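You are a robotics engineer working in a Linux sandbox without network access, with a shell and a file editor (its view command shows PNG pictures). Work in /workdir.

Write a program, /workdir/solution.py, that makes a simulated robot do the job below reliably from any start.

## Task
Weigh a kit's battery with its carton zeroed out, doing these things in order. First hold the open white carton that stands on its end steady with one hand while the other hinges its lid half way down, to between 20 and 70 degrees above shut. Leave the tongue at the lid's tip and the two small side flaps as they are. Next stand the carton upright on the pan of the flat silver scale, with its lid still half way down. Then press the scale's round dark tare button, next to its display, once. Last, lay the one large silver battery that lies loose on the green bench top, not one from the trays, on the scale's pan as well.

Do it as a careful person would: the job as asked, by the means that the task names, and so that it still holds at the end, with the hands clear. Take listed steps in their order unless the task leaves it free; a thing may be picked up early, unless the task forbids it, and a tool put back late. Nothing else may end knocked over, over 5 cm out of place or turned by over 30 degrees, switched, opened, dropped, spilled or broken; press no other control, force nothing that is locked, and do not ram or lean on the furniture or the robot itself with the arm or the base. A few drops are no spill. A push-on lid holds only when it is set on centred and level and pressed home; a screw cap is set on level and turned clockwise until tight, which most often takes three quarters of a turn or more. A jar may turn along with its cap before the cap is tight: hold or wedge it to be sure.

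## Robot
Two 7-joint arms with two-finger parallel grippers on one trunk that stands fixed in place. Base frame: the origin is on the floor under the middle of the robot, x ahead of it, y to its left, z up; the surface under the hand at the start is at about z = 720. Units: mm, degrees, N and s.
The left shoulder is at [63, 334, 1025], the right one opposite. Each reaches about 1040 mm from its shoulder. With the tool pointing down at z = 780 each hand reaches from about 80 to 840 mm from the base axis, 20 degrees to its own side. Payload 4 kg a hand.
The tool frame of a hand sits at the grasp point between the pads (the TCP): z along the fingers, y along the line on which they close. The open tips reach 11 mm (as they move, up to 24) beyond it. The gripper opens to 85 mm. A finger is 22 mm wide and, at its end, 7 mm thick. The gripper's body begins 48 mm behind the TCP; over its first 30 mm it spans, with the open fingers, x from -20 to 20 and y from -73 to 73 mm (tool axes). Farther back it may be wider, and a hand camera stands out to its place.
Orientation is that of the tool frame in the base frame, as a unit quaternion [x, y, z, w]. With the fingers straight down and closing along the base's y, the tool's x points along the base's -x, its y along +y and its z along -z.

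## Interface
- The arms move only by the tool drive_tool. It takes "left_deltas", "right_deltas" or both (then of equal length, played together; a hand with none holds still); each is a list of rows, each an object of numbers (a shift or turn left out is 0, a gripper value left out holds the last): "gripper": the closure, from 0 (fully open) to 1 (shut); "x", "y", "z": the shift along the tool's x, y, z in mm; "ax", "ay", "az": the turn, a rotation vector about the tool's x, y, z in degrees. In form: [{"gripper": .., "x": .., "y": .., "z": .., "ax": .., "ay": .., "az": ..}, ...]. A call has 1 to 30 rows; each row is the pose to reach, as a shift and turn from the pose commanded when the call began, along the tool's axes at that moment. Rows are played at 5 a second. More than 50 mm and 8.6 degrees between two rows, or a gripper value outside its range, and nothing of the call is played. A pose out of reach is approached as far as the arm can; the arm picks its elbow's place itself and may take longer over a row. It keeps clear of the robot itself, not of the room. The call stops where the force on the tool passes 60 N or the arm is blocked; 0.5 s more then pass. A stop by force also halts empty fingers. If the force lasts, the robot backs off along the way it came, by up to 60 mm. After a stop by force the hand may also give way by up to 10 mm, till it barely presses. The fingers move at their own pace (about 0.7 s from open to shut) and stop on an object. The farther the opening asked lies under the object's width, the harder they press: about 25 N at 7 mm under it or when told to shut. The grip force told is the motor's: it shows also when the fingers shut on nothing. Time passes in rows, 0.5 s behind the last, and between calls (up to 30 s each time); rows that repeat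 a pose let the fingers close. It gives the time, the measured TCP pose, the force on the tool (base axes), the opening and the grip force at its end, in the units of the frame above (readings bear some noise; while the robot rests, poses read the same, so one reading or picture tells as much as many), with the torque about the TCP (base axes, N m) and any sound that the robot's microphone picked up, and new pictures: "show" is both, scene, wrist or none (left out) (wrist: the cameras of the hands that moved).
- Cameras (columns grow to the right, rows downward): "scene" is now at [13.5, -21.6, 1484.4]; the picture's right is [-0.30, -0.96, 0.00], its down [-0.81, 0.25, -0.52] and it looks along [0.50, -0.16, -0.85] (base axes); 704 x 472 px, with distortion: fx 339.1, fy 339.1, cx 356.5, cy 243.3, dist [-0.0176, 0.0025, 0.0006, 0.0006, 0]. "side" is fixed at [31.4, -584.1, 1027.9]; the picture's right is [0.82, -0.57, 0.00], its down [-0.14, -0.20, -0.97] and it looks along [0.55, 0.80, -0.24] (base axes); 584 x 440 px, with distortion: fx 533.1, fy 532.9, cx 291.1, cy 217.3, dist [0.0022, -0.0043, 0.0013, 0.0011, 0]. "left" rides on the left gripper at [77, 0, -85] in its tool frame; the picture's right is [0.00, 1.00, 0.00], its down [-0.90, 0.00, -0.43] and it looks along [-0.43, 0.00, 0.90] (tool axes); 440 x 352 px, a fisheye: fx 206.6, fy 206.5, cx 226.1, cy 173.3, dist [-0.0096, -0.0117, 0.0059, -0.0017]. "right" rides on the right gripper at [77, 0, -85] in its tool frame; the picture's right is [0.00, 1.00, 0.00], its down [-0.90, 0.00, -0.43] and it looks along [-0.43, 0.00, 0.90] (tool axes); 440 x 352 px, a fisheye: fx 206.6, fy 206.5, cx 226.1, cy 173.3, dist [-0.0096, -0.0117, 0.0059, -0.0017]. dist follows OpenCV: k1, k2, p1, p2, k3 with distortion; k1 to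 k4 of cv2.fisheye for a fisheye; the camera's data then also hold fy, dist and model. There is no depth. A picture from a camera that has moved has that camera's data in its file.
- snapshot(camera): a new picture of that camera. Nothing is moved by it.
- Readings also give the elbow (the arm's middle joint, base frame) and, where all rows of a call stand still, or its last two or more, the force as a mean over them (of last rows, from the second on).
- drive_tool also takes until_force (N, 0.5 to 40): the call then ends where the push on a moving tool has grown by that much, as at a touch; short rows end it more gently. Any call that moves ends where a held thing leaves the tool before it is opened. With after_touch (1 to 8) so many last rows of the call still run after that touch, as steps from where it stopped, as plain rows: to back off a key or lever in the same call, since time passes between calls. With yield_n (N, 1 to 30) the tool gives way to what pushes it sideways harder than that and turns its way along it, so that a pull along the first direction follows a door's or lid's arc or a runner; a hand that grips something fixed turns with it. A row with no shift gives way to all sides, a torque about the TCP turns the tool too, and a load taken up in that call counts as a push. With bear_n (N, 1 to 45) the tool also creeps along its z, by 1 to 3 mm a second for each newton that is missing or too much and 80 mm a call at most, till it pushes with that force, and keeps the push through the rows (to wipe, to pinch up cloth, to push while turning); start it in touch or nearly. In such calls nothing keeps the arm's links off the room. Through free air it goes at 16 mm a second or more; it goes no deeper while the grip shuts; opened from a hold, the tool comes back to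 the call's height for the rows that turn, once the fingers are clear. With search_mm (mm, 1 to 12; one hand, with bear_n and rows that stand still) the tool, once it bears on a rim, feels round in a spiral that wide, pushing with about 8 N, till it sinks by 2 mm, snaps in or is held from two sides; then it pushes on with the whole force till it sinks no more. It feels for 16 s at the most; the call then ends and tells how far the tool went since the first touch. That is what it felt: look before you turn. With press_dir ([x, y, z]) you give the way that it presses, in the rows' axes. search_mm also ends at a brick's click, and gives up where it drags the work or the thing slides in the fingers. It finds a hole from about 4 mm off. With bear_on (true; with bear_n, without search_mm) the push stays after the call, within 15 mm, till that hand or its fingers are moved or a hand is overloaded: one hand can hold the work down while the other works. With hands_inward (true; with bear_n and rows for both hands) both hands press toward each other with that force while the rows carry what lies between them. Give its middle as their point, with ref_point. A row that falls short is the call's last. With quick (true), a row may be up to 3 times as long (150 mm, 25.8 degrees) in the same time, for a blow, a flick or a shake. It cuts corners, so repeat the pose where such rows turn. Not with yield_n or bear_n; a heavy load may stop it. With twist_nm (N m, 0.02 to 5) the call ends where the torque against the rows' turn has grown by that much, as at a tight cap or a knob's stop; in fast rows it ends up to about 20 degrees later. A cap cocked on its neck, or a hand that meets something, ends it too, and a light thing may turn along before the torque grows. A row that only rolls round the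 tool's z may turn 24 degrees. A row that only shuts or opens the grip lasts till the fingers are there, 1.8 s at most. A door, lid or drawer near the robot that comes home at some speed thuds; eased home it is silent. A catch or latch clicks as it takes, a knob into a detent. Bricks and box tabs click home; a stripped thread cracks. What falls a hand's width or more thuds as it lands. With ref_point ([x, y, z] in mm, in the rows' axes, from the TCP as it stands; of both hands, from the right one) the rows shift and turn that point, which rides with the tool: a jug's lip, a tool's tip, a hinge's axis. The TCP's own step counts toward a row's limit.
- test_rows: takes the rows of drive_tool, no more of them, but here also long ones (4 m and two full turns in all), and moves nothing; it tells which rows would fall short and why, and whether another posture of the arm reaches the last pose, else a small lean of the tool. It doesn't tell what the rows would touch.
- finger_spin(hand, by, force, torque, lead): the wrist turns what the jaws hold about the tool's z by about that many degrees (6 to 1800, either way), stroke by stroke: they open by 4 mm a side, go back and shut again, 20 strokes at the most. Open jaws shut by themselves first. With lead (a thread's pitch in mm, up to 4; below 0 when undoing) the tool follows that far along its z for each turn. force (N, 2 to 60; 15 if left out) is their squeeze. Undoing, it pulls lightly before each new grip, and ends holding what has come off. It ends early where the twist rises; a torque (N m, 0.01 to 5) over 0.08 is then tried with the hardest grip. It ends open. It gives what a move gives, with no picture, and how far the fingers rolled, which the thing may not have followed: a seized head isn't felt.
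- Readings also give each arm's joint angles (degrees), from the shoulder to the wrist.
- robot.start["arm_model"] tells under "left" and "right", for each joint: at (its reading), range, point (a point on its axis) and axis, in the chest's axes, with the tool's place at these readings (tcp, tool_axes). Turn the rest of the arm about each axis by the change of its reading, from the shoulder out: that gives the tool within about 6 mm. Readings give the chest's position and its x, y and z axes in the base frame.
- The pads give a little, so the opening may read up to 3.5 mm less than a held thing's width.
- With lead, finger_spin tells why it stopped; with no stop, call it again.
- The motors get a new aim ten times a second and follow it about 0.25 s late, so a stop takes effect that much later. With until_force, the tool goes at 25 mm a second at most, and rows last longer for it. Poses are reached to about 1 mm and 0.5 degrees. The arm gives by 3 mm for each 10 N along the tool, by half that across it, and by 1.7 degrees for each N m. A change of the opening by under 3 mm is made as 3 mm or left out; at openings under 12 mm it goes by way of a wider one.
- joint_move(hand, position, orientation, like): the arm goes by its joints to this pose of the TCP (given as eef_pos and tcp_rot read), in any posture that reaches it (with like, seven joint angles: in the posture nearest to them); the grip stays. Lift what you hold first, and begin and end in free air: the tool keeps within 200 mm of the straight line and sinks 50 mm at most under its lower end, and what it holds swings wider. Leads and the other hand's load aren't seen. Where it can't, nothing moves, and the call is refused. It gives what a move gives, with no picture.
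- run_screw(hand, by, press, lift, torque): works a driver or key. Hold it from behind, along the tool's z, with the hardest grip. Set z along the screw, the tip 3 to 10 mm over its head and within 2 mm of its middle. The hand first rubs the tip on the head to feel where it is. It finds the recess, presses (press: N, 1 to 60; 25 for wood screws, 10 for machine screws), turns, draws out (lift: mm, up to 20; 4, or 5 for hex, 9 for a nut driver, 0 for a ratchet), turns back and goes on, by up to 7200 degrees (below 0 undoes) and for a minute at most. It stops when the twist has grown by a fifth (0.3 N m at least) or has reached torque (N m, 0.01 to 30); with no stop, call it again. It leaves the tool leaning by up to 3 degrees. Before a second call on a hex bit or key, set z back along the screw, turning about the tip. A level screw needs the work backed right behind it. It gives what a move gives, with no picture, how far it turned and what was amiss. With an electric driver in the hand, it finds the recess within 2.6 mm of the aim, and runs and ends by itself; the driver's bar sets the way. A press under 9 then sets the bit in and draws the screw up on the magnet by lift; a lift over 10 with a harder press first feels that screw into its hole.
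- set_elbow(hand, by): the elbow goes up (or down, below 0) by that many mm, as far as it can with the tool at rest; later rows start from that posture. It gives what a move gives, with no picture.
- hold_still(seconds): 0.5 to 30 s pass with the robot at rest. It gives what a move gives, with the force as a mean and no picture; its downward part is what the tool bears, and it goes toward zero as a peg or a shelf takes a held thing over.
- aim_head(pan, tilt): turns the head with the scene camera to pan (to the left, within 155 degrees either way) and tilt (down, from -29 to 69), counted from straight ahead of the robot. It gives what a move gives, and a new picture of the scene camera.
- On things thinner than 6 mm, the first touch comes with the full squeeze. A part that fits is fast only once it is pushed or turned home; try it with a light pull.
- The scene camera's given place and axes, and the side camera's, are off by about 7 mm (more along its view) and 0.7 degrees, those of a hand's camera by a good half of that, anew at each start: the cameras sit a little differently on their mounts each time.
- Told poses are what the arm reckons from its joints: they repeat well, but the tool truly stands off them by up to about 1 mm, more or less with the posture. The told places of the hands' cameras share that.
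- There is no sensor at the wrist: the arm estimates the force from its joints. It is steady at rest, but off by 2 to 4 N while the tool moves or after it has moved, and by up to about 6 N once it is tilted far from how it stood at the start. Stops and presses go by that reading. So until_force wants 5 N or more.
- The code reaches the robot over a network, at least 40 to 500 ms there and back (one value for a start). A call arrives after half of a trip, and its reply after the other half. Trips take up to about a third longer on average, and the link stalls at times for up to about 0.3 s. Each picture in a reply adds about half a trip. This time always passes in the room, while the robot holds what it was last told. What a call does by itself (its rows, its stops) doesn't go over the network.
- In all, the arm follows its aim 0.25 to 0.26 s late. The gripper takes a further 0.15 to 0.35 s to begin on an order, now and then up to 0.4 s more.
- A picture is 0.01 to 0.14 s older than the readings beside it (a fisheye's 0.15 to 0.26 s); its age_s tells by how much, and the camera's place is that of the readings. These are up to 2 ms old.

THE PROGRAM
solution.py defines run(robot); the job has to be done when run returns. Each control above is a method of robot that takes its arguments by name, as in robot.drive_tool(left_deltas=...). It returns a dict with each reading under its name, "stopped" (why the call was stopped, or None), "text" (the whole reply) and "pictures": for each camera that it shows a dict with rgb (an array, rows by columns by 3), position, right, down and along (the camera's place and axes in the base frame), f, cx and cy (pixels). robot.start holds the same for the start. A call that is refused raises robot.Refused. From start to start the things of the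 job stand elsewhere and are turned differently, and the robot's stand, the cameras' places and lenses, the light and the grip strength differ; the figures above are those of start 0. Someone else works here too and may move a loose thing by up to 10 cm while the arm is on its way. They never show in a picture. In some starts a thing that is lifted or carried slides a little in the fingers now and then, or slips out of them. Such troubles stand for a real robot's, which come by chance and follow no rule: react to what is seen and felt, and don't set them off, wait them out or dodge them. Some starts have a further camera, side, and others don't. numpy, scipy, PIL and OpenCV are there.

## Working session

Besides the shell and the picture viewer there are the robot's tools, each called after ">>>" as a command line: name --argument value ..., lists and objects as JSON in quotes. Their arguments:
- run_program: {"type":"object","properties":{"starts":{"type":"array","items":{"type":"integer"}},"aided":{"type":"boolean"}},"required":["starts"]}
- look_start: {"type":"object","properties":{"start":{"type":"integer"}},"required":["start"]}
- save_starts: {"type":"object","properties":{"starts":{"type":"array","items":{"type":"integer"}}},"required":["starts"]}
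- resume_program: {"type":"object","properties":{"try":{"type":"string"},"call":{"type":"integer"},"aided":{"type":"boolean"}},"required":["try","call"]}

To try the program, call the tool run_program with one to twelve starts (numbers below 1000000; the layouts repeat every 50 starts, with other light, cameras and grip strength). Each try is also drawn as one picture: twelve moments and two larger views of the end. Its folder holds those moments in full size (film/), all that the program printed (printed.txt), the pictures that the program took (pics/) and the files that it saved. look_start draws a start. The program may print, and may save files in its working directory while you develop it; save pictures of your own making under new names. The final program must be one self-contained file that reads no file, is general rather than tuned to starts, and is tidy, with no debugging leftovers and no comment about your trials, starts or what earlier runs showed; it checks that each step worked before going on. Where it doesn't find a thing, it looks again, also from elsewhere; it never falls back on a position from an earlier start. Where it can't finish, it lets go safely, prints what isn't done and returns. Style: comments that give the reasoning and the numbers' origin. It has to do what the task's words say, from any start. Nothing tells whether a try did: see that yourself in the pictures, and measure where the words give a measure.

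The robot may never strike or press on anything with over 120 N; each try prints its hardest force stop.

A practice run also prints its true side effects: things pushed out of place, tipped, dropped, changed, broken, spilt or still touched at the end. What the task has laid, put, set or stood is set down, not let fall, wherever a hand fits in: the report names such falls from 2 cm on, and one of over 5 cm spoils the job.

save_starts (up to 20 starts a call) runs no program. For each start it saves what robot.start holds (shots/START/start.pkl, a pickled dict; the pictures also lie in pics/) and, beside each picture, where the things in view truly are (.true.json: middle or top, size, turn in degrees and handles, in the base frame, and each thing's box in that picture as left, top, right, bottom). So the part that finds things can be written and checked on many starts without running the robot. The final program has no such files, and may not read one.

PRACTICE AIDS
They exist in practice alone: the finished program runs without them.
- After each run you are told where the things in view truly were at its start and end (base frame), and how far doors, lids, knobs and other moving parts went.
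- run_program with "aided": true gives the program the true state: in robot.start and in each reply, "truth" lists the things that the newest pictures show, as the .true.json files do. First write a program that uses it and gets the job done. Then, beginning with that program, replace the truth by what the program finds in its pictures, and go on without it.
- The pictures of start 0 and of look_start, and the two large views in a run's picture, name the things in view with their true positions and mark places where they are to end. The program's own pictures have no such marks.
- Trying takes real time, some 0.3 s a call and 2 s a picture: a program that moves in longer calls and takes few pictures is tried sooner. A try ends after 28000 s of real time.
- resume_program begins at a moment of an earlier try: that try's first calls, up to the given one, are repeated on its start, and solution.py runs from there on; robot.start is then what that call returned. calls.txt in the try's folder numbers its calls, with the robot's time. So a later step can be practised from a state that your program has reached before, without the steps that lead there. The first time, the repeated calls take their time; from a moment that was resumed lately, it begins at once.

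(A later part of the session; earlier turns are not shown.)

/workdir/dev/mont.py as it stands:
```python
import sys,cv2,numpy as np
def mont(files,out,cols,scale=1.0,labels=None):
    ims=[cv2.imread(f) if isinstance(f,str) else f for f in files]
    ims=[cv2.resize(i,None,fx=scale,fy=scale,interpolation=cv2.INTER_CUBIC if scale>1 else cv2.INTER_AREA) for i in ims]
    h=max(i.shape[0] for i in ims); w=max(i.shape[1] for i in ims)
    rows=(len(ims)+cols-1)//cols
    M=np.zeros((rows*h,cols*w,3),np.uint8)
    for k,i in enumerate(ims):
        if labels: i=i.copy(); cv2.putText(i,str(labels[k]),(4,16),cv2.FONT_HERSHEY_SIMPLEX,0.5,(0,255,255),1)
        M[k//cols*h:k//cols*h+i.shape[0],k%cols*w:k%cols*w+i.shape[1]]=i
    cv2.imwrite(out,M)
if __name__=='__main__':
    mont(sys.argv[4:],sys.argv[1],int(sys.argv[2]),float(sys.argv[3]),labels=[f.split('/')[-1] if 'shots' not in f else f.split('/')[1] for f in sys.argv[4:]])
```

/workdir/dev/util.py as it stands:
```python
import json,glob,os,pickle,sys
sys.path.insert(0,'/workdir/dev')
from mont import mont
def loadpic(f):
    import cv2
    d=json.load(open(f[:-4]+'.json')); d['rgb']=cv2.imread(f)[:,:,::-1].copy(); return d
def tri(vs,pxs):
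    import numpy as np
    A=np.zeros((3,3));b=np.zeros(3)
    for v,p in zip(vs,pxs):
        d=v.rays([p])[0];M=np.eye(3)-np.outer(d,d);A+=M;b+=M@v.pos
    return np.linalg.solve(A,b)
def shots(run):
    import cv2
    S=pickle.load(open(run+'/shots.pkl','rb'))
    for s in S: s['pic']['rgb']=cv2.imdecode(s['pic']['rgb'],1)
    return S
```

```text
truly, at the start (base frame, mm): bar-marked carton middle [488.0, 154.0, 769.0], turned 128.0 degrees; bar-marked carton lid middle [476.0, 144.0, 827.0], turned to 118.0 degrees (shut 0.0, open 150.0); packing scale pan top [668.0, 180.0, 738.0], turned -90.0 degrees; packing scale tare button middle [564.0, 125.0, 739.0], slid to -0.0 (shut 0.0, open 2.0); large battery middle [366.0, -2.0, 724.0], turned -29.0 degrees; kit tub lid middle [610.0, -285.0, 826.0], turned 90.0 degrees; bar-marked carton plain-side flap middle [467.0, 178.0, 824.0], turned to 100.0 degrees (shut 0.0, open 120.0); rubber stamp middle [580.0, 20.0, 759.0], turned 95.0 degrees; ink pad middle [630.0, -100.0, 728.0], turned 90.0 degrees; clear kit tub middle [610.0, -285.0, 770.0], turned 90.0 degrees; sealed kit carton middle [580.0, 400.0, 731.0], turned 170.0 degrees; bar-marked carton seam-side flap middle [506.0, 127.0, 824.0], turned to 100.0 degrees (shut 0.0, open 120.0); bar-marked carton tongue middle [470.0, 140.0, 841.0], turned to 106.0 degrees (shut 18.0, open 108.0); sealed kit carton middle [570.0, 530.0, 731.0], turned -175.0 degrees; packing scale middle [650.0, 180.0, 729.0], turned -90.0 degrees; lot card middle [800.0, -100.0, 720.0], turned 99.0 degrees
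truly, at the end (base frame, mm): bar-marked carton middle [708.0, 206.0, 787.0], turned 83.0 degrees; bar-marked carton lid middle [704.0, 207.0, 843.0], turned to 45.0 degrees (shut 0.0, open 150.0); packing scale pan top [668.0, 180.0, 738.0], turned -90.0 degrees; packing scale tare button middle [564.0, 125.0, 739.0], slid to -0.0 (shut 0.0, open 2.0); large battery middle [656.0, 131.0, 742.0], turned 0.0 degrees; kit tub lid middle [610.0, -285.0, 826.0], turned 90.0 degrees; clear kit tub middle [610.0, -285.0, 770.0], turned 90.0 degrees; sealed kit carton middle [580.0, 400.0, 731.0], turned 170.0 degrees; bar-marked carton plain-side flap middle [710.0, 238.0, 842.0], turned to 99.6 degrees (shut 0.0, open 120.0); bar-marked carton tongue middle [716.0, 205.0, 854.0], turned to 106.1 degrees (shut 18.0, open 108.0); sealed kit carton middle [570.0, 530.0, 731.0], turned -175.0 degrees; bar-marked carton seam-side flap middle [703.0, 174.0, 842.0], turned to 99.6 degrees (shut 0.0, open 120.0); ink pad middle [630.0, -100.0, 728.0], turned 90.0 degrees; packing scale middle [650.0, 180.0, 729.0], turned -90.0 degrees; rubber stamp middle [580.0, 20.0, 759.0], turned 95.0 degrees; tester power switch middle [405.0, 697.0, 768.0], slid to -0.0 (shut 0.0, open 12.0)
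truly, parts that move: bar-marked carton lid turns from 0 (shut) to 150 (open) degrees: 118 at the start, 44.3 to 118 on the way, 45 at the end; packing scale tare button slides from 0 (shut) to 2 (open) mm: -0 at the start, -0 to -0 on the way, -0 at the end; bar-marked carton plain-side flap turns from 0 (shut) to 120 (open) degrees: 100 at the start, 99.6 to 100 on the way, 99.6 at the end; bar-marked carton seam-side flap turns from 0 (shut) to 120 (open) degrees: 100 at the start, 99.6 to 100 on the way, 99.6 at the end; bar-marked carton tongue turns from 18 (shut) to 108 (open) degrees: 106 at the start, 106 to 106.1 on the way, 106.1 at the end; tester power switch slides from 0 (shut) to 12 (open) mm: -0 at the start, -0 to -0 on the way, -0 at the end; test key slides from 0 (shut) to 4 (open) mm: -0 at the start, -0 to -0 on the way, -0 at the end

start 10: the program ran to its end; ended at 349 s after 177 calls; force stops 0; side effects: none; picture: runs/008_start10/film.png
truly, at the start (base frame, mm): bar-marked carton middle [481.0, 58.0, 769.0], turned 29.0 degrees; bar-marked carton lid middle [474.0, 72.0, 827.0], turned to 118.0 degrees (shut 0.0, open 150.0); packing scale pan top [668.0, 130.0, 738.0], turned -90.0 degrees; packing scale tare button middle [564.0, 75.0, 739.0], slid to -0.0 (shut 0.0, open 2.0); large battery middle [414.0, -242.0, 724.0], turned -72.0 degrees; bar-marked carton tongue middle [470.0, 78.0, 841.0], turned to 106.0 degrees (shut 18.0, open 108.0); bar-marked carton plain-side flap middle [508.0, 75.0, 824.0], turned to 100.0 degrees (shut 0.0, open 120.0); rubber stamp middle [580.0, -30.0, 759.0], turned 95.0 degrees; kit tub lid middle [610.0, -335.0, 826.0], turned 90.0 degrees; ink pad middle [630.0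, -150.0, 728.0], turned 90.0 degrees; clear kit tub middle [610.0, -335.0, 770.0], turned 90.0 degrees; sealed kit carton middle [580.0, 350.0, 731.0], turned 170.0 degrees; parts scoop middle [770.0, -15.0, 741.0], turned -175.0 degrees; packing scale middle [650.0, 130.0, 729.0], turned -90.0 degrees; lot card middle [800.0, -150.0, 720.0], turned 99.0 degrees; sealed kit carton middle [570.0, 480.0, 731.0], turned -175.0 degrees
truly, at the end (base frame, mm): bar-marked carton middle [691.0, 164.0, 787.0], turned 29.0 degrees; bar-marked carton lid middle [689.0, 168.0, 843.0], turned to 45.9 degrees (shut 0.0, open 150.0); packing scale pan top [668.0, 130.0, 738.0], turned -90.0 degrees; packing scale tare button middle [564.0, 75.0, 739.0], slid to -0.0 (shut 0.0, open 2.0); large battery middle [626.0, 118.0, 742.0], turned 90.0 degrees; kit tub lid middle [610.0, -335.0, 826.0], turned 90.0 degrees; sealed kit carton middle [580.0, 350.0, 731.0], turned 170.0 degrees; clear kit tub middle [610.0, -335.0, 770.0], turned 90.0 degrees; sealed kit carton middle [570.0, 480.0, 731.0], turned -175.0 degrees; rubber stamp middle [580.0, -30.0, 759.0], turned 95.0 degrees; bar-marked carton tongue middle [694.0, 158.0, 854.0], turned to 106.1 degrees (shut 18.0, open 108.0); ink pad middle [630.0, -150.0, 728.0], turned 90.0 degrees; tester power switch middle [405.0, 647.0, 768.0], slid to -0.0 (shut 0.0, open 12.0); packing scale middle [650.0, 130.0, 729.0], turned -90.0 degrees; test key middle [404.0, 702.0, 765.0], slid to -0.0 (shut 0.0, open 4.0)
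truly, parts that move: bar-marked carton lid turns from 0 (shut) to 150 (open) degrees: 118 at the start, 45.1 to 118 on the way, 45.9 at the end; packing scale tare button slides from 0 (shut) to 2 (open) mm: -0 at the start, -0 to -0 on the way, -0 at the end; bar-marked carton tongue turns from 18 (shut) to 108 (open) degrees: 106 at the start, 106 to 106.1 on the way, 106.1 at the end; bar-marked carton plain-side flap turns from 0 (shut) to 120 (open) degrees: 100 at the start, 99.5 to 100 on the way, 99.5 at the end; tester power switch slides from 0 (shut) to 12 (open) mm: -0 at the start, -0 to -0 on the way, -0 at the end; test key slides from 0 (shut) to 4 (open) mm: -0 at the start, -0 to -0 on the way, -0 at the end; bar-marked carton seam-side flap turns from 0 (shut) to 120 (open) degrees: 100 at the start, 99.5 to 100 on the way, 99.5 at the end; add key slides from 0 (shut) to 4 (open) mm: -0 at the start, -0 to -0 on the way, -0 at the end

start 11: the program crashed; ended at 70 s after 48 calls; force stops 0; side effects: scale was pushed out of place; picture: runs/008_start11/film.png
truly, at the start (base frame, mm): bar-marked carton middle [479.0, 12.0, 769.0], turned -65.0 degrees; bar-marked carton lid middle [493.0, 19.0, 827.0], turned to 118.0 degrees (shut 0.0, open 150.0); packing scale pan top [718.0, 130.0, 738.0], turned -90.0 degrees; packing scale tare button middle [614.0, 75.0, 739.0], slid to -0.0 (shut 0.0, open 2.0); large battery middle [357.0, -116.0, 724.0], turned -35.0 degrees; bar-marked carton plain-side flap middle [495.0, -16.0, 824.0], turned to 100.0 degrees (shut 0.0, open 120.0); bar-marked carton tongue middle [500.0, 22.0, 841.0], turned to 106.0 degrees (shut 18.0, open 108.0); kit tub lid middle [660.0,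 -335.0, 826.0], turned 90.0 degrees; bar-marked carton seam-side flap middle [467.0, 42.0, 824.0], turned to 100.0 degrees (shut 0.0, open 120.0); clear kit tub middle [660.0, -335.0, 770.0], turned 90.0 degrees; rubber stamp middle [630.0, -30.0, 759.0], turned 95.0 degrees; ink pad middle [680.0, -150.0, 728.0], turned 90.0 degrees; sealed kit carton middle [630.0, 350.0, 731.0], turned 170.0 degrees; sealed kit carton middle [620.0, 480.0, 731.0], turned -175.0 degrees; packing scale middle [700.0, 130.0, 729.0], turned -90.0 degrees; lot card middle [850.0, -150.0, 720.0], turned 99.0 degrees
truly, at the end (base frame, mm): bar-marked carton middle [751.0, 165.0, 769.0], turned -110.0 degrees; bar-marked carton lid middle [754.0, 164.0, 824.0], turned to 38.2 degrees (shut 0.0, open 150.0); packing scale pan top [869.0, 84.0, 738.0], turned -110.0 degrees; packing scale tare button middle [752.0, 68.0, 739.0], slid to -0.0 (shut 0.0, open 2.0); large battery middle [357.0, -116.0, 724.0], turned -35.0 degrees; kit tub lid middle [660.0, -335.0, 826.0], turned 90.0 degrees; sealed kit carton middle [630.0, 350.0, 731.0], turned 170.0 degrees; clear kit tub middle [660.0, -335.0, 770.0], turned 90.0 degrees; sealed kit carton middle [620.0, 480.0, 731.0], turned -175.0 degrees; tester power switch middle [455.0, 647.0, 768.0], slid to -0.0 (shut 0.0, open 12.0); rubber stamp middle [630.0, -30.0, 759.0], turned 95.0 degrees; ink pad middle [680.0, -150.0, 728.0], turned 90.0 degrees; bar-marked carton tongue middle [742.0, 169.0, 834.0], turned to 106.1 degrees (shut 18.0, open 108.0); bar-marked carton seam-side flap middle [764.0, 195.0, 824.0], turned to 99.5 degrees (shut 0.0, open 120.0); bar-marked carton plain-side flap middle [741.0, 135.0, 824.0], turned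 to 99.5 degrees (shut 0.0, open 120.0); test key middle [454.0, 702.0, 765.0], slid to -0.0 (shut 0.0, open 4.0)
truly, parts that move: bar-marked carton lid turns from 0 (shut) to 150 (open) degrees: 118 at the start, 38.2 to 118 on the way, 38.2 at the end; packing scale tare button slides from 0 (shut) to 2 (open) mm: -0 at the start, -0 to -0 on the way, -0 at the end; bar-marked carton plain-side flap turns from 0 (shut) to 120 (open) degrees: 100 at the start, 99.5 to 100 on the way, 99.5 at the end; bar-marked carton tongue turns from 18 (shut) to 108 (open) degrees: 106 at the start, 106 to 106.1 on the way, 106.1 at the end; bar-marked carton seam-side flap turns from 0 (shut) to 120 (open) degrees: 100 at the start, 99.5 to 100 on the way, 99.5 at the end; tester power switch slides from 0 (shut) to 12 (open) mm: -0 at the start, -0 to -0 on the way, -0 at the end; test key slides from 0 (shut) to 4 (open) mm: -0 at the start, -0 to -0 on the way, -0 at the end
Traceback (most recent call last):
  File "solution.py", line 861, in run
    try: j.go()
         ~~~~^^
  File "solution.py", line 826, in go
    r,h,press=best; print('tare',h,round(r.cost))
                                   ~~~~~^^^^^^^^
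OverflowError: cannot convert float infinity to integer

start 12: the program ran to its end; ended at 203 s after 121 calls; force stops 0; side effects: none; picture: runs/008_start12/film.png
truly, at the start (base frame, mm): bar-marked carton middle [402.0, 68.0, 769.0], turned 12.0 degrees; bar-marked carton lid middle [399.0, 83.0, 827.0], turned to 118.0 degrees (shut 0.0, open 150.0); packing scale pan top [618.0, 130.0, 738.0], turned -90.0 degrees; packing scale tare button middle [514.0, 75.0, 739.0], slid to -0.0 (shut 0.0, open 2.0); large battery middle [413.0, -144.0, 724.0], turned 170.0 degrees; bar-marked carton tongue middle [397.0, 90.0, 841.0], turned to 106.0 degrees (shut 18.0, open 108.0); bar-marked carton plain-side flap middle [433.0, 76.0, 824.0], turned to 100.0 degrees (shut 0.0, open 120.0); kit tub lid middle [560.0, -335.0, 826.0], turned 90.0 degrees; bar-marked carton seam-side flap middle [370.0, 63.0, 824.0], turned to 100.0 degrees (shut 0.0, open 120.0); sealed kit carton middle [530.0, 350.0, 731.0], turned 170.0 degrees; packing scale middle [600.0, 130.0, 729.0], turned -90.0 degrees; ink pad middle [580.0, -150.0, 728.0], turned 90.0 degrees; clear kit tub middle [560.0, -335.0, 770.0], turned 90.0 degrees; rubber stamp middle [530.0, -30.0, 759.0], turned 95.0 degrees; sealed kit carton middle [520.0, 480.0, 731.0], turned -175.0 degrees; lot card middle [750.0, -150.0, 720.0], turned 99.0 degrees
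truly, at the end (base frame, mm): bar-marked carton middle [640.0, 172.0, 787.0], turned 12.0 degrees; bar-marked carton lid middle [640.0, 175.0, 842.0], turned to 34.4 degrees (shut 0.0, open 150.0); packing scale pan top [618.0, 130.0, 738.0], turned -90.0 degrees; packing scale tare button middle [514.0, 75.0, 739.0], slid to -0.0 (shut 0.0, open 2.0); large battery middle [579.0, 118.0, 742.0], turned 105.0 degrees; kit tub lid middle [560.0, -335.0, 826.0], turned 90.0 degrees; sealed kit carton middle [530.0, 350.0, 731.0], turned 170.0 degrees; clear kit tub middle [560.0, -335.0, 770.0], turned 90.0 degrees; bar-marked carton seam-side flap middle [608.0, 167.0, 842.0], turned to 99.6 degrees (shut 0.0, open 120.0); bar-marked carton tongue middle [642.0, 162.0, 850.0], turned to 106.1 degrees (shut 18.0, open 108.0); sealed kit carton middle [520.0, 480.0, 731.0], turned -175.0 degrees; bar-marked carton plain-side flap middle [671.0, 180.0, 842.0], turned to 99.6 degrees (shut 0.0, open 120.0); ink pad middle [580.0, -150.0, 728.0], turned 90.0 degrees; rubber stamp middle [530.0, -30.0, 759.0], turned 95.0 degrees; packing scale middle [600.0, 130.0, 729.0], turned -90.0 degrees; tester power switch middle [355.0, 647.0, 768.0], slid to -0.0 (shut 0.0, open 12.0)
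truly, parts that move: bar-marked carton lid turns from 0 (shut) to 150 (open) degrees: 118 at the start, 33.5 to 118 on the way, 34.4 at the end; packing scale tare button slides from 0 (shut) to 2 (open) mm: -0 at the start, -0 to -0 on the way, -0 at the end; bar-marked carton tongue turns from 18 (shut) to 108 (open) degrees: 106 at the start, 106 to 106.1 on the way, 106.1 at the end; bar-marked carton plain-side flap turns from 0 (shut) to 120 (open) degrees: 100 at the start, 99.6 to 100 on the way, 99.6 at the end; bar-marked carton seam-side flap turns from 0 (shut) to 120 (open) degrees: 100 at the start, 99.6 to 100 on the way, 99.6 at the end; tester power switch slides from 0 (shut) to 12 (open) mm: -0 at the start, -0 to -0 on the way, -0 at the end; test key slides from 0 (shut) to 4 (open) mm: -0 at the start, -0 to -0 on the way, -0 at the end; add key slides from 0 (shut) to 4 (open) mm: -0 at the start, -0 to -0 on the way, -0 at the end

start 14: the program ran to its end; ended at 164 s after 101 calls; force stops 0; side effects: none; picture: runs/008_start14/film.png
truly, at the start (base frame, mm): bar-marked carton middle [381.0, 97.0, 769.0], turned -144.0 degrees; bar-marked carton lid middle [390.0, 84.0, 827.0], turned to 118.0 degrees (shut 0.0, open 150.0); packing scale pan top [618.0, 180.0, 738.0], turned -90.0 degrees; packing scale tare button middle [514.0, 125.0, 739.0], slid to -0.0 (shut 0.0, open 2.0); large battery middle [222.0, 52.0, 724.0], turned 121.0 degrees; sealed kit carton middle [530.0, 400.0, 731.0], turned 170.0 degrees; bar-marked carton tongue middle [394.0, 78.0, 841.0], turned to 106.0 degrees (shut 18.0, open 108.0); kit tub lid middle [560.0, -285.0, 826.0], turned 90.0 degrees; rubber stamp middle [530.0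, 20.0, 759.0], turned 95.0 degrees; bar-marked carton seam-side flap middle [408.0, 114.0, 824.0], turned to 100.0 degrees (shut 0.0, open 120.0); ink pad middle [580.0, -100.0, 728.0], turned 90.0 degrees; bar-marked carton plain-side flap middle [356.0, 77.0, 824.0], turned to 100.0 degrees (shut 0.0, open 120.0); packing scale middle [600.0, 180.0, 729.0], turned -90.0 degrees; sealed kit carton middle [520.0, 530.0, 731.0], turned -175.0 degrees; clear kit tub middle [560.0, -285.0, 770.0], turned 90.0 degrees; black parts bag middle [718.0, 481.0, 742.0]
truly, at the end (base frame, mm): bar-marked carton middle [652.0, 204.0, 787.0], turned -69.0 degrees; bar-marked carton lid middle [655.0, 206.0, 843.0], turned to 42.4 degrees (shut 0.0, open 150.0); packing scale pan top [618.0, 180.0, 738.0], turned -90.0 degrees; packing scale tare button middle [514.0, 125.0, 739.0], slid to -0.0 (shut 0.0, open 2.0); large battery middle [606.0, 131.0, 742.0], turned 0.0 degrees; kit tub lid middle [560.0, -285.0, 826.0], turned 90.0 degrees; clear kit tub middle [560.0, -285.0, 770.0], turned 90.0 degrees; sealed kit carton middle [530.0, 400.0, 731.0], turned 170.0 degrees; bar-marked carton tongue middle [644.0, 201.0, 853.0], turned to 106.1 degrees (shut 18.0, open 108.0); bar-marked carton plain-side flap middle [665.0, 175.0, 842.0], turned to 99.7 degrees (shut 0.0, open 120.0); sealed kit carton middle [520.0, 530.0, 731.0], turned -175.0 degrees; ink pad middle [580.0, -100.0, 728.0], turned 90.0 degrees; packing scale middle [600.0, 180.0, 729.0], turned -90.0 degrees; rubber stamp middle [530.0, 20.0, 759.0], turned 95.0 degrees; tape dispenser middle [740.0, -290.0, 756.0], turned 114.0 degrees; black parts bag middle [718.0, 481.0, 742.0]
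truly, parts that move: bar-marked carton lid turns from 0 (shut) to 150 (open) degrees: 118 at the start, 41.7 to 118 on the way, 42.4 at the end; packing scale tare button slides from 0 (shut) to 2 (open) mm: -0 at the start, -0 to -0 on the way, -0 at the end; bar-marked carton tongue turns from 18 (shut) to 108 (open) degrees: 106 at the start, 106 to 106.1 on the way, 106.1 at the end; bar-marked carton seam-side flap turns from 0 (shut) to 120 (open) degrees: 100 at the start, 99.7 to 100 on the way, 99.7 at the end; bar-marked carton plain-side flap turns from 0 (shut) to 120 (open) degrees: 100 at the start, 99.7 to 100 on the way, 99.7 at the end; tester power switch slides from 0 (shut) to 12 (open) mm: -0 at the start, -0 to -0 on the way, -0 at the end; test key slides from 0 (shut) to 4 (open) mm: -0 at the start, -0 to -0 on the way, -0 at the end

start 15: the program ran to its end; ended at 170 s after 100 calls; force stops 0; side effects: none; picture: runs/008_start15/film.png
truly, at the start (base frame, mm): bar-marked carton middle [373.0, 37.0, 769.0], turned 79.0 degrees; bar-marked carton lid middle [358.0, 40.0, 827.0], turned to 118.0 degrees (shut 0.0, open 150.0); packing scale pan top [618.0, 130.0, 738.0], turned -90.0 degrees; packing scale tare button middle [514.0, 75.0, 739.0], slid to -0.0 (shut 0.0, open 2.0); large battery middle [279.0, -187.0, 724.0], turned 110.0 degrees; bar-marked carton plain-side flap middle [377.0, 69.0, 824.0], turned to 100.0 degrees (shut 0.0, open 120.0); bar-marked carton seam-side flap middle [365.0, 6.0, 824.0], turned to 100.0 degrees (shut 0.0, open 120.0); bar-marked carton tongue middle [351.0, 41.0, 841.0], turned to 106.0 degrees (shut 18.0, open 108.0); packing scale middle [600.0, 130.0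, 729.0], turned -90.0 degrees; sealed kit carton middle [530.0, 350.0, 731.0], turned 170.0 degrees; rubber stamp middle [530.0, -30.0, 759.0], turned 95.0 degrees; kit tub lid middle [560.0, -335.0, 826.0], turned 90.0 degrees; ink pad middle [580.0, -150.0, 728.0], turned 90.0 degrees; clear kit tub middle [560.0, -335.0, 770.0], turned 90.0 degrees; sealed kit carton middle [520.0, 480.0, 731.0], turned -175.0 degrees; black parts bag middle [718.0, 431.0, 742.0]
truly, at the end (base frame, mm): bar-marked carton middle [654.0, 156.0, 787.0], turned 109.0 degrees; bar-marked carton lid middle [650.0, 155.0, 843.0], turned to 41.6 degrees (shut 0.0, open 150.0); packing scale pan top [618.0, 130.0, 738.0], turned -90.0 degrees; packing scale tare button middle [514.0, 75.0, 739.0], slid to -0.0 (shut 0.0, open 2.0); large battery middle [613.0, 87.0, 742.0], turned 0.0 degrees; kit tub lid middle [560.0, -335.0, 826.0], turned 90.0 degrees; sealed kit carton middle [530.0, 350.0, 731.0], turned 170.0 degrees; clear kit tub middle [560.0, -335.0, 770.0], turned 90.0 degrees; bar-marked carton plain-side flap middle [641.0, 186.0, 842.0], turned to 99.5 degrees (shut 0.0, open 120.0); sealed kit carton middle [520.0, 480.0, 731.0], turned -175.0 degrees; bar-marked carton tongue middle [662.0, 159.0, 853.0], turned to 106.1 degrees (shut 18.0, open 108.0); ink pad middle [580.0, -150.0, 728.0], turned 90.0 degrees; rubber stamp middle [530.0, -30.0, 759.0], turned 95.0 degrees; bar-marked carton seam-side flap middle [662.0, 125.0, 842.0], turned to 99.5 degrees (shut 0.0, open 120.0); packing scale middle [600.0, 130.0, 729.0], turned -90.0 degrees; tester power switch middle [355.0, 647.0, 768.0], slid to -0.0 (shut 0.0, open 12.0)
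truly, parts that move: bar-marked carton lid turns from 0 (shut) to 150 (open) degrees: 118 at the start, 40.7 to 118 on the way, 41.6 at the end; packing scale tare button slides from 0 (shut) to 2 (open) mm: -0 at the start, -0 to -0 on the way, -0 at the end; bar-marked carton plain-side flap turns from 0 (shut) to 120 (open) degrees: 100 at the start, 99.5 to 100 on the way, 99.5 at the end; bar-marked carton seam-side flap turns from 0 (shut) to 120 (open) degrees: 100 at the start, 99.5 to 100 on the way, 99.5 at the end; bar-marked carton tongue turns from 18 (shut) to 108 (open) degrees: 106 at the start, 106 to 106.1 on the way, 106.1 at the end; tester power switch slides from 0 (shut) to 12 (open) mm: -0 at the start, -0 to -0 on the way, -0 at the end; test key slides from 0 (shut) to 4 (open) mm: -0 at the start, -0 to -0 on the way, -0 at the end

start 16: the program ran to its end; ended at 93 s after 56 calls; force stops 1, the hardest at 73 N; side effects: carton tipped; scale was pushed out of place; carton is still touched; carton flap r is still touched; picture: runs/008_start16/film.png
truly, at the start (base frame, mm): bar-marked carton middle [360.0, -11.0, 769.0], turned -162.0 degrees; bar-marked carton lid middle [365.0, -26.0, 827.0], turned to 118.0 degrees (shut 0.0, open 150.0); packing scale pan top [618.0, 130.0, 738.0], turned -90.0 degrees; packing scale tare button middle [514.0, 75.0, 739.0], slid to -0.0 (shut 0.0, open 2.0); large battery middle [420.0, -208.0, 724.0], turned 112.0 degrees; sealed kit carton middle [530.0, 350.0, 731.0], turned 170.0 degrees; kit tub lid middle [560.0, -335.0, 826.0], turned 90.0 degrees; bar-marked carton tongue middle [367.0, -33.0, 841.0], turned to 106.0 degrees (shut 18.0, open 108.0);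 bar-marked carton seam-side flap middle [391.0, -3.0, 824.0], turned to 100.0 degrees (shut 0.0, open 120.0); packing scale middle [600.0, 130.0, 729.0], turned -90.0 degrees; bar-marked carton plain-side flap middle [330.0, -23.0, 824.0], turned to 100.0 degrees (shut 0.0, open 120.0); rubber stamp middle [530.0, -30.0, 759.0], turned 95.0 degrees; sealed kit carton middle [520.0, 480.0, 731.0], turned -175.0 degrees; ink pad middle [580.0, -150.0, 728.0], turned 90.0 degrees; clear kit tub middle [560.0, -335.0, 770.0], turned 90.0 degrees; black parts bag middle [718.0, 431.0, 742.0]
truly, at the end (base frame, mm): bar-marked carton middle [578.0, 121.0, 773.0], turned -36.0 degrees; bar-marked carton lid middle [630.0, 132.0, 769.0], turned to 28.5 degrees (shut 0.0, open 150.0); packing scale pan top [708.0, 212.0, 738.0], turned -79.0 degrees; packing scale tare button middle [617.0, 138.0, 737.0], slid to 2.0 (shut 0.0, open 2.0); large battery middle [420.0, -208.0, 724.0], turned 112.0 degrees; bar-marked carton plain-side flap middle [634.0, 131.0, 800.0], turned to 89.7 degrees (shut 0.0, open 120.0); bar-marked carton tongue middle [635.0, 147.0, 769.0], turned to 120.4 degrees (shut 18.0, open 108.0); bar-marked carton seam-side flap middle [628.0, 135.0, 739.0], turned to 86.0 degrees (shut 0.0, open 120.0); packing scale middle [691.0, 209.0, 729.0], turned -79.0 degrees; parts scoop middle [720.0, -15.0, 741.0], turned -175.0 degrees; rubber stamp middle [530.0, -30.0, 759.0], turned 95.0 degrees; sealed kit carton middle [530.0, 350.0, 731.0], turned 170.0 degrees; dosing spoon middle [850.0, 263.0, 727.0], turned -180.0 degrees; kit tub lid middle [560.0, -335.0, 826.0], turned 90.0 degrees; ink pad middle [580.0, -150.0, 728.0], turned 90.0 degrees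; clear kit tub middle [560.0, -335.0, 770.0], turned 90.0 degrees
truly, parts that move: bar-marked carton lid turns from 0 (shut) to 150 (open) degrees: 118 at the start, 26.2 to 118 on the way, 28.5 at the end; packing scale tare button slides from 0 (shut) to 2 (open) mm: -0 at the start, -0 to 2 on the way, 2 at the end; bar-marked carton tongue turns from 18 (shut) to 108 (open) degrees: 106 at the start, 106 to 120.5 on the way, 120.4 at the end; bar-marked carton seam-side flap turns from 0 (shut) to 120 (open) degrees: 100 at the start, 86 to 100 on the way, 86 at the end; bar-marked carton plain-side flap turns from 0 (shut) to 120 (open) degrees: 100 at the start, 89.7 to 100 on the way, 89.7 at the end; tester power switch slides from 0 (shut) to 12 (open) mm: -0 at the start, -0 to -0 on the way, -0 at the end

start 17: the program ran to its end; ended at 196 s after 128 calls; force stops 0; side effects: none; picture: runs/008_start17/film.png
truly, at the start (base frame, mm): bar-marked carton middle [483.0, 152.0, 769.0], turned -155.0 degrees; bar-marked carton lid middle [490.0, 138.0, 827.0], turned to 118.0 degrees (shut 0.0, open 150.0); packing scale pan top [668.0, 180.0, 738.0], turned -90.0 degrees; packing scale tare button middle [564.0, 125.0, 739.0], slid to -0.0 (shut 0.0, open 2.0); large battery middle [328.0, -161.0, 724.0], turned -109.0 degrees; bar-marked carton seam-side flap middle [513.0, 164.0, 824.0], turned to 100.0 degrees (shut 0.0, open 120.0); bar-marked carton tongue middle [493.0, 131.0, 841.0], turned to 106.0 degrees (shut 18.0, open 108.0); sealed kit carton middle [580.0, 400.0, 731.0], turned 170.0 degrees; bar-marked carton plain-side flap middle [455.0, 137.0, 824.0], turned to 100.0 degrees (shut 0.0, open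 120.0); sealed kit carton middle [570.0, 530.0, 731.0], turned -175.0 degrees; packing scale middle [650.0, 180.0, 729.0], turned -90.0 degrees; kit tub lid middle [610.0, -285.0, 826.0], turned 90.0 degrees; rubber stamp middle [580.0, 20.0, 759.0], turned 95.0 degrees; black parts bag middle [768.0, 481.0, 742.0]; ink pad middle [630.0, -100.0, 728.0], turned 90.0 degrees; clear kit tub middle [610.0, -285.0, 770.0], turned 90.0 degrees
truly, at the end (base frame, mm): bar-marked carton middle [690.0, 216.0, 787.0], turned -155.0 degrees; bar-marked carton lid middle [692.0, 213.0, 842.0], turned to 40.5 degrees (shut 0.0, open 150.0); packing scale pan top [668.0, 180.0, 738.0], turned -90.0 degrees; packing scale tare button middle [564.0, 125.0, 739.0], slid to -0.0 (shut 0.0, open 2.0); large battery middle [445.0, 124.0, 724.0], turned 163.0 degrees; kit tub lid middle [610.0, -285.0, 826.0], turned 90.0 degrees; clear kit tub middle [610.0, -285.0, 770.0], turned 90.0 degrees; sealed kit carton middle [580.0, 400.0, 731.0], turned 170.0 degrees; bar-marked carton tongue middle [687.0, 224.0, 853.0], turned to 106.1 degrees (shut 18.0, open 108.0); sealed kit carton middle [570.0, 530.0, 731.0], turned -175.0 degrees; ink pad middle [630.0, -100.0, 728.0], turned 90.0 degrees; packing scale middle [650.0, 180.0, 729.0], turned -90.0 degrees; rubber stamp middle [580.0, 20.0, 759.0], turned 95.0 degrees; tester power switch middle [405.0, 697.0, 768.0], slid to -0.0 (shut 0.0, open 12.0)
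truly, parts that move: bar-marked carton lid turns from 0 (shut) to 150 (open) degrees: 118 at the start, 39.6 to 118 on the way, 40.5 at the end; packing scale tare button slides from 0 (shut) to 2 (open) mm: -0 at the start, -0 to -0 on the way, -0 at the end; bar-marked carton seam-side flap turns from 0 (shut) to 120 (open) degrees: 100 at the start, 99.5 to 100 on the way, 99.5 at the end; bar-marked carton tongue turns from 18 (shut) to 108 (open) degrees: 106 at the start, 106 to 106.1 on the way, 106.1 at the end; bar-marked carton plain-side flap turns from 0 (shut) to 120 (open) degrees: 100 at the start, 99.5 to 100 on the way, 99.5 at the end; tester power switch slides from 0 (shut) to 12 (open) mm: -0 at the start, -0 to -0 on the way, -0 at the end; test key slides from 0 (shut) to 4 (open) mm: -0 at the start, -0 to -0 on the way, -0 at the end

start 18: the program ran to its end; ended at 112 s after 68 calls; force stops 0; side effects: none; picture: runs/008_start18/film.png
truly, at the start (base frame, mm): bar-marked carton middle [440.0, 62.0, 769.0], turned 1.0 degrees; bar-marked carton lid middle [440.0, 78.0, 827.0], turned to 118.0 degrees (shut 0.0, open 150.0); packing scale pan top [618.0, 80.0, 738.0], turned -90.0 degrees; packing scale tare button middle [514.0, 25.0, 739.0], slid to -0.0 (shut 0.0, open 2.0); large battery middle [233.0, -220.0, 724.0], turned 31.0 degrees; sealed kit carton middle [530.0, 300.0, 731.0], turned 170.0 degrees; sealed kit carton middle [520.0, 430.0, 731.0], turned -175.0 degrees; bar-marked carton tongue middle [440.0, 85.0, 841.0], turned to 106.0 degrees (shut 18.0, open 108.0); bar-marked carton seam-side flap middle [408.0, 64.0, 824.0], turned to 100.0 degrees (shut 0.0, open 120.0); bar-marked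 carton plain-side flap middle [472.0, 64.0, 824.0], turned to 100.0 degrees (shut 0.0, open 120.0); black parts bag middle [718.0, 381.0, 742.0]; rubber stamp middle [530.0, -80.0, 759.0], turned 95.0 degrees; packing scale middle [600.0, 80.0, 729.0], turned -90.0 degrees; kit tub lid middle [560.0, -385.0, 826.0], turned 90.0 degrees; ink pad middle [580.0, -200.0, 728.0], turned 90.0 degrees; small screwdriver middle [705.0, 556.0, 727.0], turned -7.0 degrees
truly, at the end (base frame, mm): bar-marked carton middle [642.0, 126.0, 787.0], turned 1.0 degrees; bar-marked carton lid middle [642.0, 131.0, 843.0], turned to 48.0 degrees (shut 0.0, open 150.0); packing scale pan top [618.0, 80.0, 738.0], turned -90.0 degrees; packing scale tare button middle [514.0, 25.0, 739.0], slid to -0.0 (shut 0.0, open 2.0); large battery middle [233.0, -220.0, 724.0], turned 31.0 degrees; tester power switch middle [355.0, 597.0, 768.0], slid to -0.0 (shut 0.0, open 12.0); test key middle [354.0, 652.0, 765.0], slid to -0.0 (shut 0.0, open 4.0); charger tester middle [330.0, 650.0, 746.0], turned 90.0 degrees; kit tub lid middle [560.0, -385.0, 826.0], turned 90.0 degrees; sealed kit carton middle [520.0, 430.0, 731.0], turned -175.0 degrees; clear kit tub middle [560.0, -385.0, 770.0], turned 90.0 degrees; add key middle [343.0, 833.0, 759.0], slid to -0.0 (shut 0.0, open 4.0); ring-marked carton middle [568.0, 699.0, 731.0], turned 8.0 degrees; ring-marked carton seam-side flap middle [529.0, 749.0, 729.0], turned to 92.0 degrees (shut 0.0, open 120.0); tally counter middle [330.0, 850.0, 738.0], turned 90.0 degrees; zero key middle [343.0, 870.0, 759.0], slid to -0.0 (shut 0.0, open 4.0)
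truly, parts that move: bar-marked carton lid turns from 0 (shut) to 150 (open) degrees: 118 at the start, 47.3 to 118 on the way, 48 at the end; packing scale tare button slides from 0 (shut) to 2 (open) mm: -0 at the start, -0 to -0 on the way, -0 at the end; bar-marked carton tongue turns from 18 (shut) to 108 (open) degrees: 106 at the start, 106 to 106.1 on the way, 106.1 at the end; bar-marked carton seam-side flap turns from 0 (shut) to 120 (open) degrees: 100 at the start, 99.6 to 100 on the way, 99.6 at the end; bar-marked carton plain-side flap turns from 0 (shut) to 120 (open) degrees: 100 at the start, 99.6 to 100 on the way, 99.6 at the end; tester power switch slides from 0 (shut) to 12 (open) mm: -0 at the start, -0 to -0 on the way, -0 at the end; test key slides from 0 (shut) to 4 (open) mm: -0 at the start, -0 to -0 on the way, -0 at the end; add key slides from 0 (shut) to 4 (open) mm: -0 at the start, -0 to -0 on the way, -0 at the end
```

```bash
cd /workdir && for n in 11 16; do echo == $n; sed -e 's/np.float64//g; s/tongue [0-9.]* //; s/\.0\b//g' runs/008_start$n/log.txt | cut -c1-200 | tail -12; done; for n in 2 17 18; do echo == $n; sed -e 's/np.float64//g; s/carton.*bat /bat /; s/pan \[[^]]*\]//; s/\.0\b//g' runs/008_start$n/log.txt | cut -c1-160 | sed -n '/^tare/,$p'; done
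```

```text
== 11
behind 38.4 carton [479, 12, 769] -65 0 lid 117.5 bat [357, -116, 724] -35 0 pan [718, 130, 738] open 0 21.6 23.8 15.7
push stop None
pushed to 38 43.6 carton [479, 12, 769] -65 0 lid 41.1 bat [357, -116, 724] -35 0 pan [718, 130, 738] open 0 21.6 23.6 15.9
lid 45.8 carton [479, 12, 769] -65 0 lid 41.2 bat [357, -116, 724] -35 0 pan [718, 130, 738] open 0 21.6 23.4 16.4
stand Spot(x=(752.0607567282593), y=(155.1073071790545), z=738, yaw=-110) 3
lifted 53.4 carton [479, 12, 796] -65 0 lid 41.5 bat [357, -116, 724] -35 0 pan [718, 130, 738] open 85.2 21.6 0 16
carried 58.5 carton [750, 161, 773] -110 6 lid 38.2 bat [357, -116, 724] -35 0 pan [868, 84, 738] open 85.2 20.8 0.2 14.5
    drive_tool stopped: stopped in row 3 (right hand): the force on the tool changed by as much as was asked; the commanded pose now lies on the row's line, as far along as the tool got []
down stop stopped in row 3 (right hand): the force on the tool changed by as much as was asked; the commanded pose now lies on the row's line, as far along as the tool got [-1, -0.1, 1]
down 59.9 carton [750, 161, 772] -110 5 lid 38.2 bat [357, -116, 724] -35 0 pan [869, 84, 738] open 85.2 20.8 0.1 14.5
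released 61.4 carton [751, 165, 769] -110 0 lid 38.2 bat [357, -116, 724] -35 0 pan [869, 84, 738] open 85.2 62.4 0.1 0
away 65.1 carton [751, 165, 769] -110 0 lid 38.2 bat [357, -116, 724] -35 0 pan [869, 84, 738] open 85.2 62.4 0 0.2
== 16
stand Spot(x=(641.0101830085266), y=(161.8908136671345), z=738, yaw=-147) 2
lifted 59.2 carton [360, -12, 796] -162 0 lid 44.6 bat [420, -208, 724] 112 0 pan [618, 130, 738] open 20.7 85.1 19.8 0
carried 63.9 carton [596, 129, 781] -148 51 lid 26.2 bat [420, -208, 724] 112 0 pan [708, 212, 738] open 21.5 85.1 22.3 0
    drive_tool stopped: stopped in row 3 (left hand): the force on the tool changed by as much as was asked; the commanded pose now lies on the row's line, as far along as the tool got []
down stop stopped in row 3 (left hand): the force on the tool changed by as much as was asked; the commanded pose now lies on the row's line, as far along as the tool got [-1, 2, 0.9]
down 65.7 carton [596, 129, 782] -148 51 lid 26.3 bat [420, -208, 724] 112 0 pan [708, 212, 738] open 21.5 85.1 21.9 0.1
released 67.3 carton [584, 126, 767] -168 69 lid 28.9 bat [420, -208, 724] 112 0 pan [708, 212, 738] open 62.2 85.1 0 0
away 71.6 carton [584, 126, 767] -168 69 lid 28.9 bat [420, -208, 724] 112 0 pan [708, 212, 738] open 62.2 85.1 0.1 0
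tare left 9
    drive_tool stopped: None ['heard: click']
    drive_tool stopped: stopped in row 4 (left hand): the force on the tool passed its limit at 73 N (the readings are from after the stop); the commanded pose is now the measured one []
TROUBLE the left hand was stopped: stopped in row 4 (left hand): the force on the tool passed its limit at 73 N (the readings are from after the stop); the commanded pose is now the measured one
== 2
tare left 4
    drive_tool stopped: None ['heard: click']
{'stopped': None, 'time_s': 86.3, "left joints allow a turn about the tool's z of": [360, -50], 'a touch in row 9; it went on from row 10': '', 'heard': 'click'
cell left 0 Spot(x=(640), y=(131), z=(738), yaw=(0)) [500. 160. 755.] 3
cell_high 116.5 bat [383, -146, 724] 59 0  open 52.5 85.3 0 0.2
cell_low 118.5 bat [383, -146, 724] 59 0  open 52.5 85.3 0.1 0
cell down stop None
gripped 123.4 bat [319, -105, 724] 35 0  open 24.4 85.3 0.1 0
lifted 124.9 bat [319, -105, 724] 35 0  open 24.4 85.3 0 0.1
carried 131.1 bat [319, -105, 724] 35 0  open 24.4 85.3 0 0.1
down stop None
down 132.7 bat [319, -105, 724] 35 0  open 24.4 85.3 0 0.1
end 149.6 bat [319, -105, 724] 35 0  open 43.2 85.3 0.1 0
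== 17
tare left 3
    drive_tool stopped: None ['heard: click']
{'stopped': None, 'time_s': 88.4, "left joints allow a turn about the tool's z of": [60, -360], 'a touch in row 9; it went on from row 10': '', 'heard': 'click'
cell left 180 Spot(x=(619), y=(145), z=(738), yaw=(90)) [520. 140. 755.] 7
cell_high 123.3 bat [328, -161, 724] -109 0  open 52.3 84.6 0.1 0
cell_low 125.4 bat [328, -161, 724] -109 0  open 52.3 84.6 0.1 0
cell down stop None
gripped 130.8 bat [328, -161, 724] -109 0  open 28.9 84.6 13.4 0
lifted 132.3 bat [328, -160, 751] -109 0  open 28.9 84.6 13.8 0.1
    drive_tool stopped: stopped in row 24 (left hand): the held thing left the tool; the commanded pose is now the measured one []
carried 137.9 bat [439, 45, 724] 148 0  open 23.8 84.6 0.2 0.1
SLIP cell
cell left 180 Spot(x=(619), y=(145), z=(738), yaw=(90)) [520. 140. 755.] 4
cell_high 167.2 bat [439, 45, 724] 148 0  open 52.3 84.6 0 0
cell_low 169.3 bat [439, 45, 724] 148 0  open 52.3 84.6 0 0.1
cell down stop None
gripped 174.6 bat [445, 124, 724] 163 0  open 23.8 84.6 0 0
lifted 176.1 bat [445, 124, 724] 163 0  open 23.8 84.6 0 0
carried 180.2 bat [445, 124, 724] 163 0  open 23.8 84.6 0 0.1
down stop None
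down 182.1 bat [445, 124, 724] 163 0  open 23.8 84.6 0.1 0
end 195.8 bat [445, 124, 724] 163 0  open 43.7 84.6 0.1 0
== 18
tare right 8
    drive_tool stopped: None ['heard: click']
{'stopped': None, 'time_s': 94, "right joints allow a turn about the tool's z of": [130, -250], 'a touch in row 9; it went on from row 10': '', 'heard': 'click'
cell left 0 Spot(x=(583), y=(52), z=(738), yaw=(105)) [460.  20. 755.] 4
TROUBLE joint_move was refused: it found no way there; nothing moved
```

```bash
cd /workdir && for n in 8 10 12; do echo == $n; grep -n -E 'MOVED|SLIP|stopped:' runs/008_start$n/log.txt | cut -c1-200; sed -e 's/np.float64//g; s/carton.*bat /bat /; s/pan \[[^]]*\]//; s/\.0\b//g' runs/008_start$n/log.txt | cut -c1-130 | sed -n '/^cell /,$p' | grep -v -E '^cell_(high|low)|down stop'; done
```

```text
== 8
22:    drive_tool stopped: None ['heard: click']
30:    drive_tool stopped: stopped in row 18 (left hand): the held thing left the tool; the commanded pose is now the measured one []
32:SLIP cell
cell left 180 Spot(x=(590), y=(131), z=(738), yaw=(0)) [500. 140. 755.] 13
gripped 159.3 bat [320, 69, 725] 135 0  open 29.2 85.2 17.4 0.1
lifted 161.2 bat [320, 70, 751] 135 1  open 29.2 85.2 16.8 0.1
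    drive_tool stopped: stopped in row 18 (left hand): the held thing left the tool; the commanded pose is now the measured one []
carried 166.1 bat [438, 119, 724] 58 0  open 24 85.2 0 0
SLIP cell
cell left 180 Spot(x=(590), y=(131), z=(738), yaw=(0)) [500. 140. 755.] 7
gripped 224.9 bat [438, 119, 725] 58 0  open 28.8 85.2 16.7 0
lifted 226.8 bat [438, 119, 749] 58 1  open 28.8 85.2 17.2 0.1
carried 231.2 bat [606, 132, 748] 0 1  open 28.8 85.2 17 0
down 233.7 bat [608, 130, 742] 0 0  open 28.8 85.2 17.7 0
end 248.9 bat [608, 130, 742] 0 0  open 43.2 85.2 0.1 0.1
== 10
22:    drive_tool stopped: None ['heard: click']
27:MOVED cell
34:    drive_tool stopped: stopped in row 14 (left hand): the held thing left the tool; the commanded pose is now the measured one []
36:SLIP cell
43:    drive_tool stopped: stopped in row 20 (left hand): the held thing left the tool; the commanded pose is now the measured one []
45:SLIP cell
cell left 0 Spot(x=(626), y=(102), z=(738), yaw=(90)) [480.  80. 755.] 11
MOVED cell
cell left 0 Spot(x=(626), y=(102), z=(738), yaw=(90)) [500.  80. 755.] 7
gripped 215.5 bat [376, -172, 725] -74 0  open 28.9 85.3 27.8 0
lifted 217.6 bat [376, -172, 750] -74 1  open 28.9 85.3 28.8 0.1
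    drive_tool stopped: stopped in row 14 (left hand): the held thing left the tool; the commanded pose is now the measured one []
carried 222 bat [430, -82, 724] -17 0  open 23.9 85.3 0.5 0.1
SLIP cell
cell left 0 Spot(x=(626), y=(102), z=(738), yaw=(90)) [500.  80. 755.] 4
gripped 276.4 bat [430, -82, 724] -17 0  open 29.1 85.3 28.6 0.1
lifted 278.5 bat [429, -81, 750] -16 0  open 29.1 85.3 28.9 0.1
    drive_tool stopped: stopped in row 20 (left hand): the held thing left the tool; the commanded pose is now the measured one []
carried 284.3 bat [499, 79, 724] 68 0  open 24.4 85.3 0.9 0
SLIP cell
cell left 0 Spot(x=(626), y=(102), z=(738), yaw=(90)) [540. 100. 755.] 3
gripped 321.7 bat [499, 79, 725] 68 0  open 29.1 85.3 26.4 0.1
lifted 323.8 bat [499, 78, 752] 68 0  open 29.1 85.3 26.5 0.1
carried 327.6 bat [627, 117, 752] 90 1  open 29.1 85.3 26.3 0
down 330.6 bat [626, 118, 743] 90 1  open 29.1 85.3 26.3 0
end 346.5 bat [626, 118, 742] 90 0  open 42.9 85.3 0 0
== 12
22:    drive_tool stopped: None ['heard: click']
27:MOVED cell
cell right 0 Spot(x=(583), y=(102), z=(738), yaw=(105)) [420.  60. 755.] 14
MOVED cell
cell left 180 Spot(x=(583), y=(102), z=(738), yaw=(105)) [240. -60. 755.] 11
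gripped 176.1 bat [354, -192, 725] -177 0  open 28.8 52.4 17.1 0.1
lifted 177.7 bat [354, -191, 751] -177 1  open 28.8 52.4 17.4 0.1
carried 185.3 bat [578, 119, 751] 105 0  open 28.8 52.4 17.8 0.1
down 187.2 bat [579, 118, 743] 105 0  open 28.8 52.4 17.3 0.1
end 202.6 bat [579, 118, 742] 105 0  open 43.2 52.4 0 0.1
```

View /workdir/runs/008_start16/film.png

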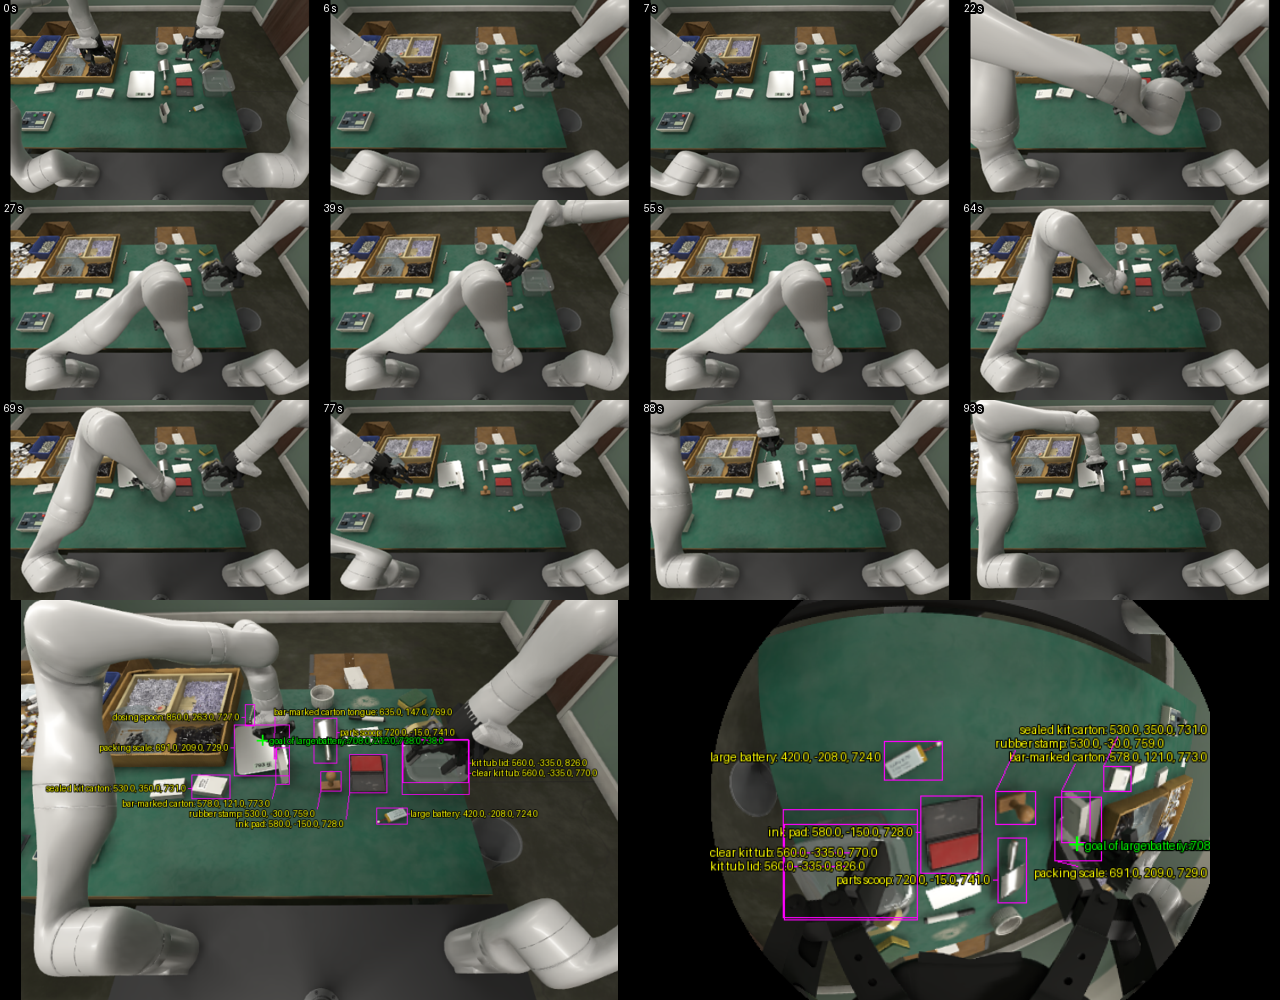

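```bash
cd /workdir && python - <<'E'
exec(open('dev/util.py').read())
ims=[];lab=[]
for n in (11,16):
    for s in shots(f'runs/008_start{n}'):
        if s['tag'] in('lid','lifted','carried','stood'): ims.append(s['pic']['rgb'][:,:,::-1]); lab.append(f"{n} {s['tag']}")
mont(ims,'dev/m.png',4,1,lab)
E
head -3 runs/008_start11/log.txt | cut -c1-200; head -3 runs/008_start16/log.txt | cut -c1-200; tail -5 runs/008_start18/calls.txt | cut -c1-400
```

```text
survey 6.5 carton [479.0, 12.0, 769.0] -65.0 0 lid 118.0 tongue 106.0 bat [357.0, -116.0, 724.0] -35.0 0 pan [718.0, 130.0, 738.0] open 85.2 85.2 0.0 0.0
[(40, ('right', 180, 34.0), 3), (122, ('right', 180, 24.0), 39)]
entered [-14.6  50.1 -63.   77.   14.6  69.   75.9] [-15.  49. -65.  78.  15.  69.  74.]
survey 7.2 carton [360.0, -11.0, 769.0] -162.0 0 lid 118.0 tongue 106.0 bat [420.0, -208.0, 724.0] 112.0 0 pan [618.0, 130.0, 738.0] open 85.1 85.1 0.0 0.0
[(66, ('left', 180, 34.0), 41), (104, ('left', 0, 34.0), 32), (137, ('left', 180, 24.0), 69), (160, ('left', 0, 24.0), 89)]
entered [  44.8   29.8  -48.   100.4 -128.5  -78.2   51.1] [  45.   29.  -48.  100. -129.  -79.   51.]
63 103.3 s drive_tool
64 103.5 s test_rows
65 105.3 s drive_tool
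66 108.8 s joint_move
67 111.7 s drive_tool
```

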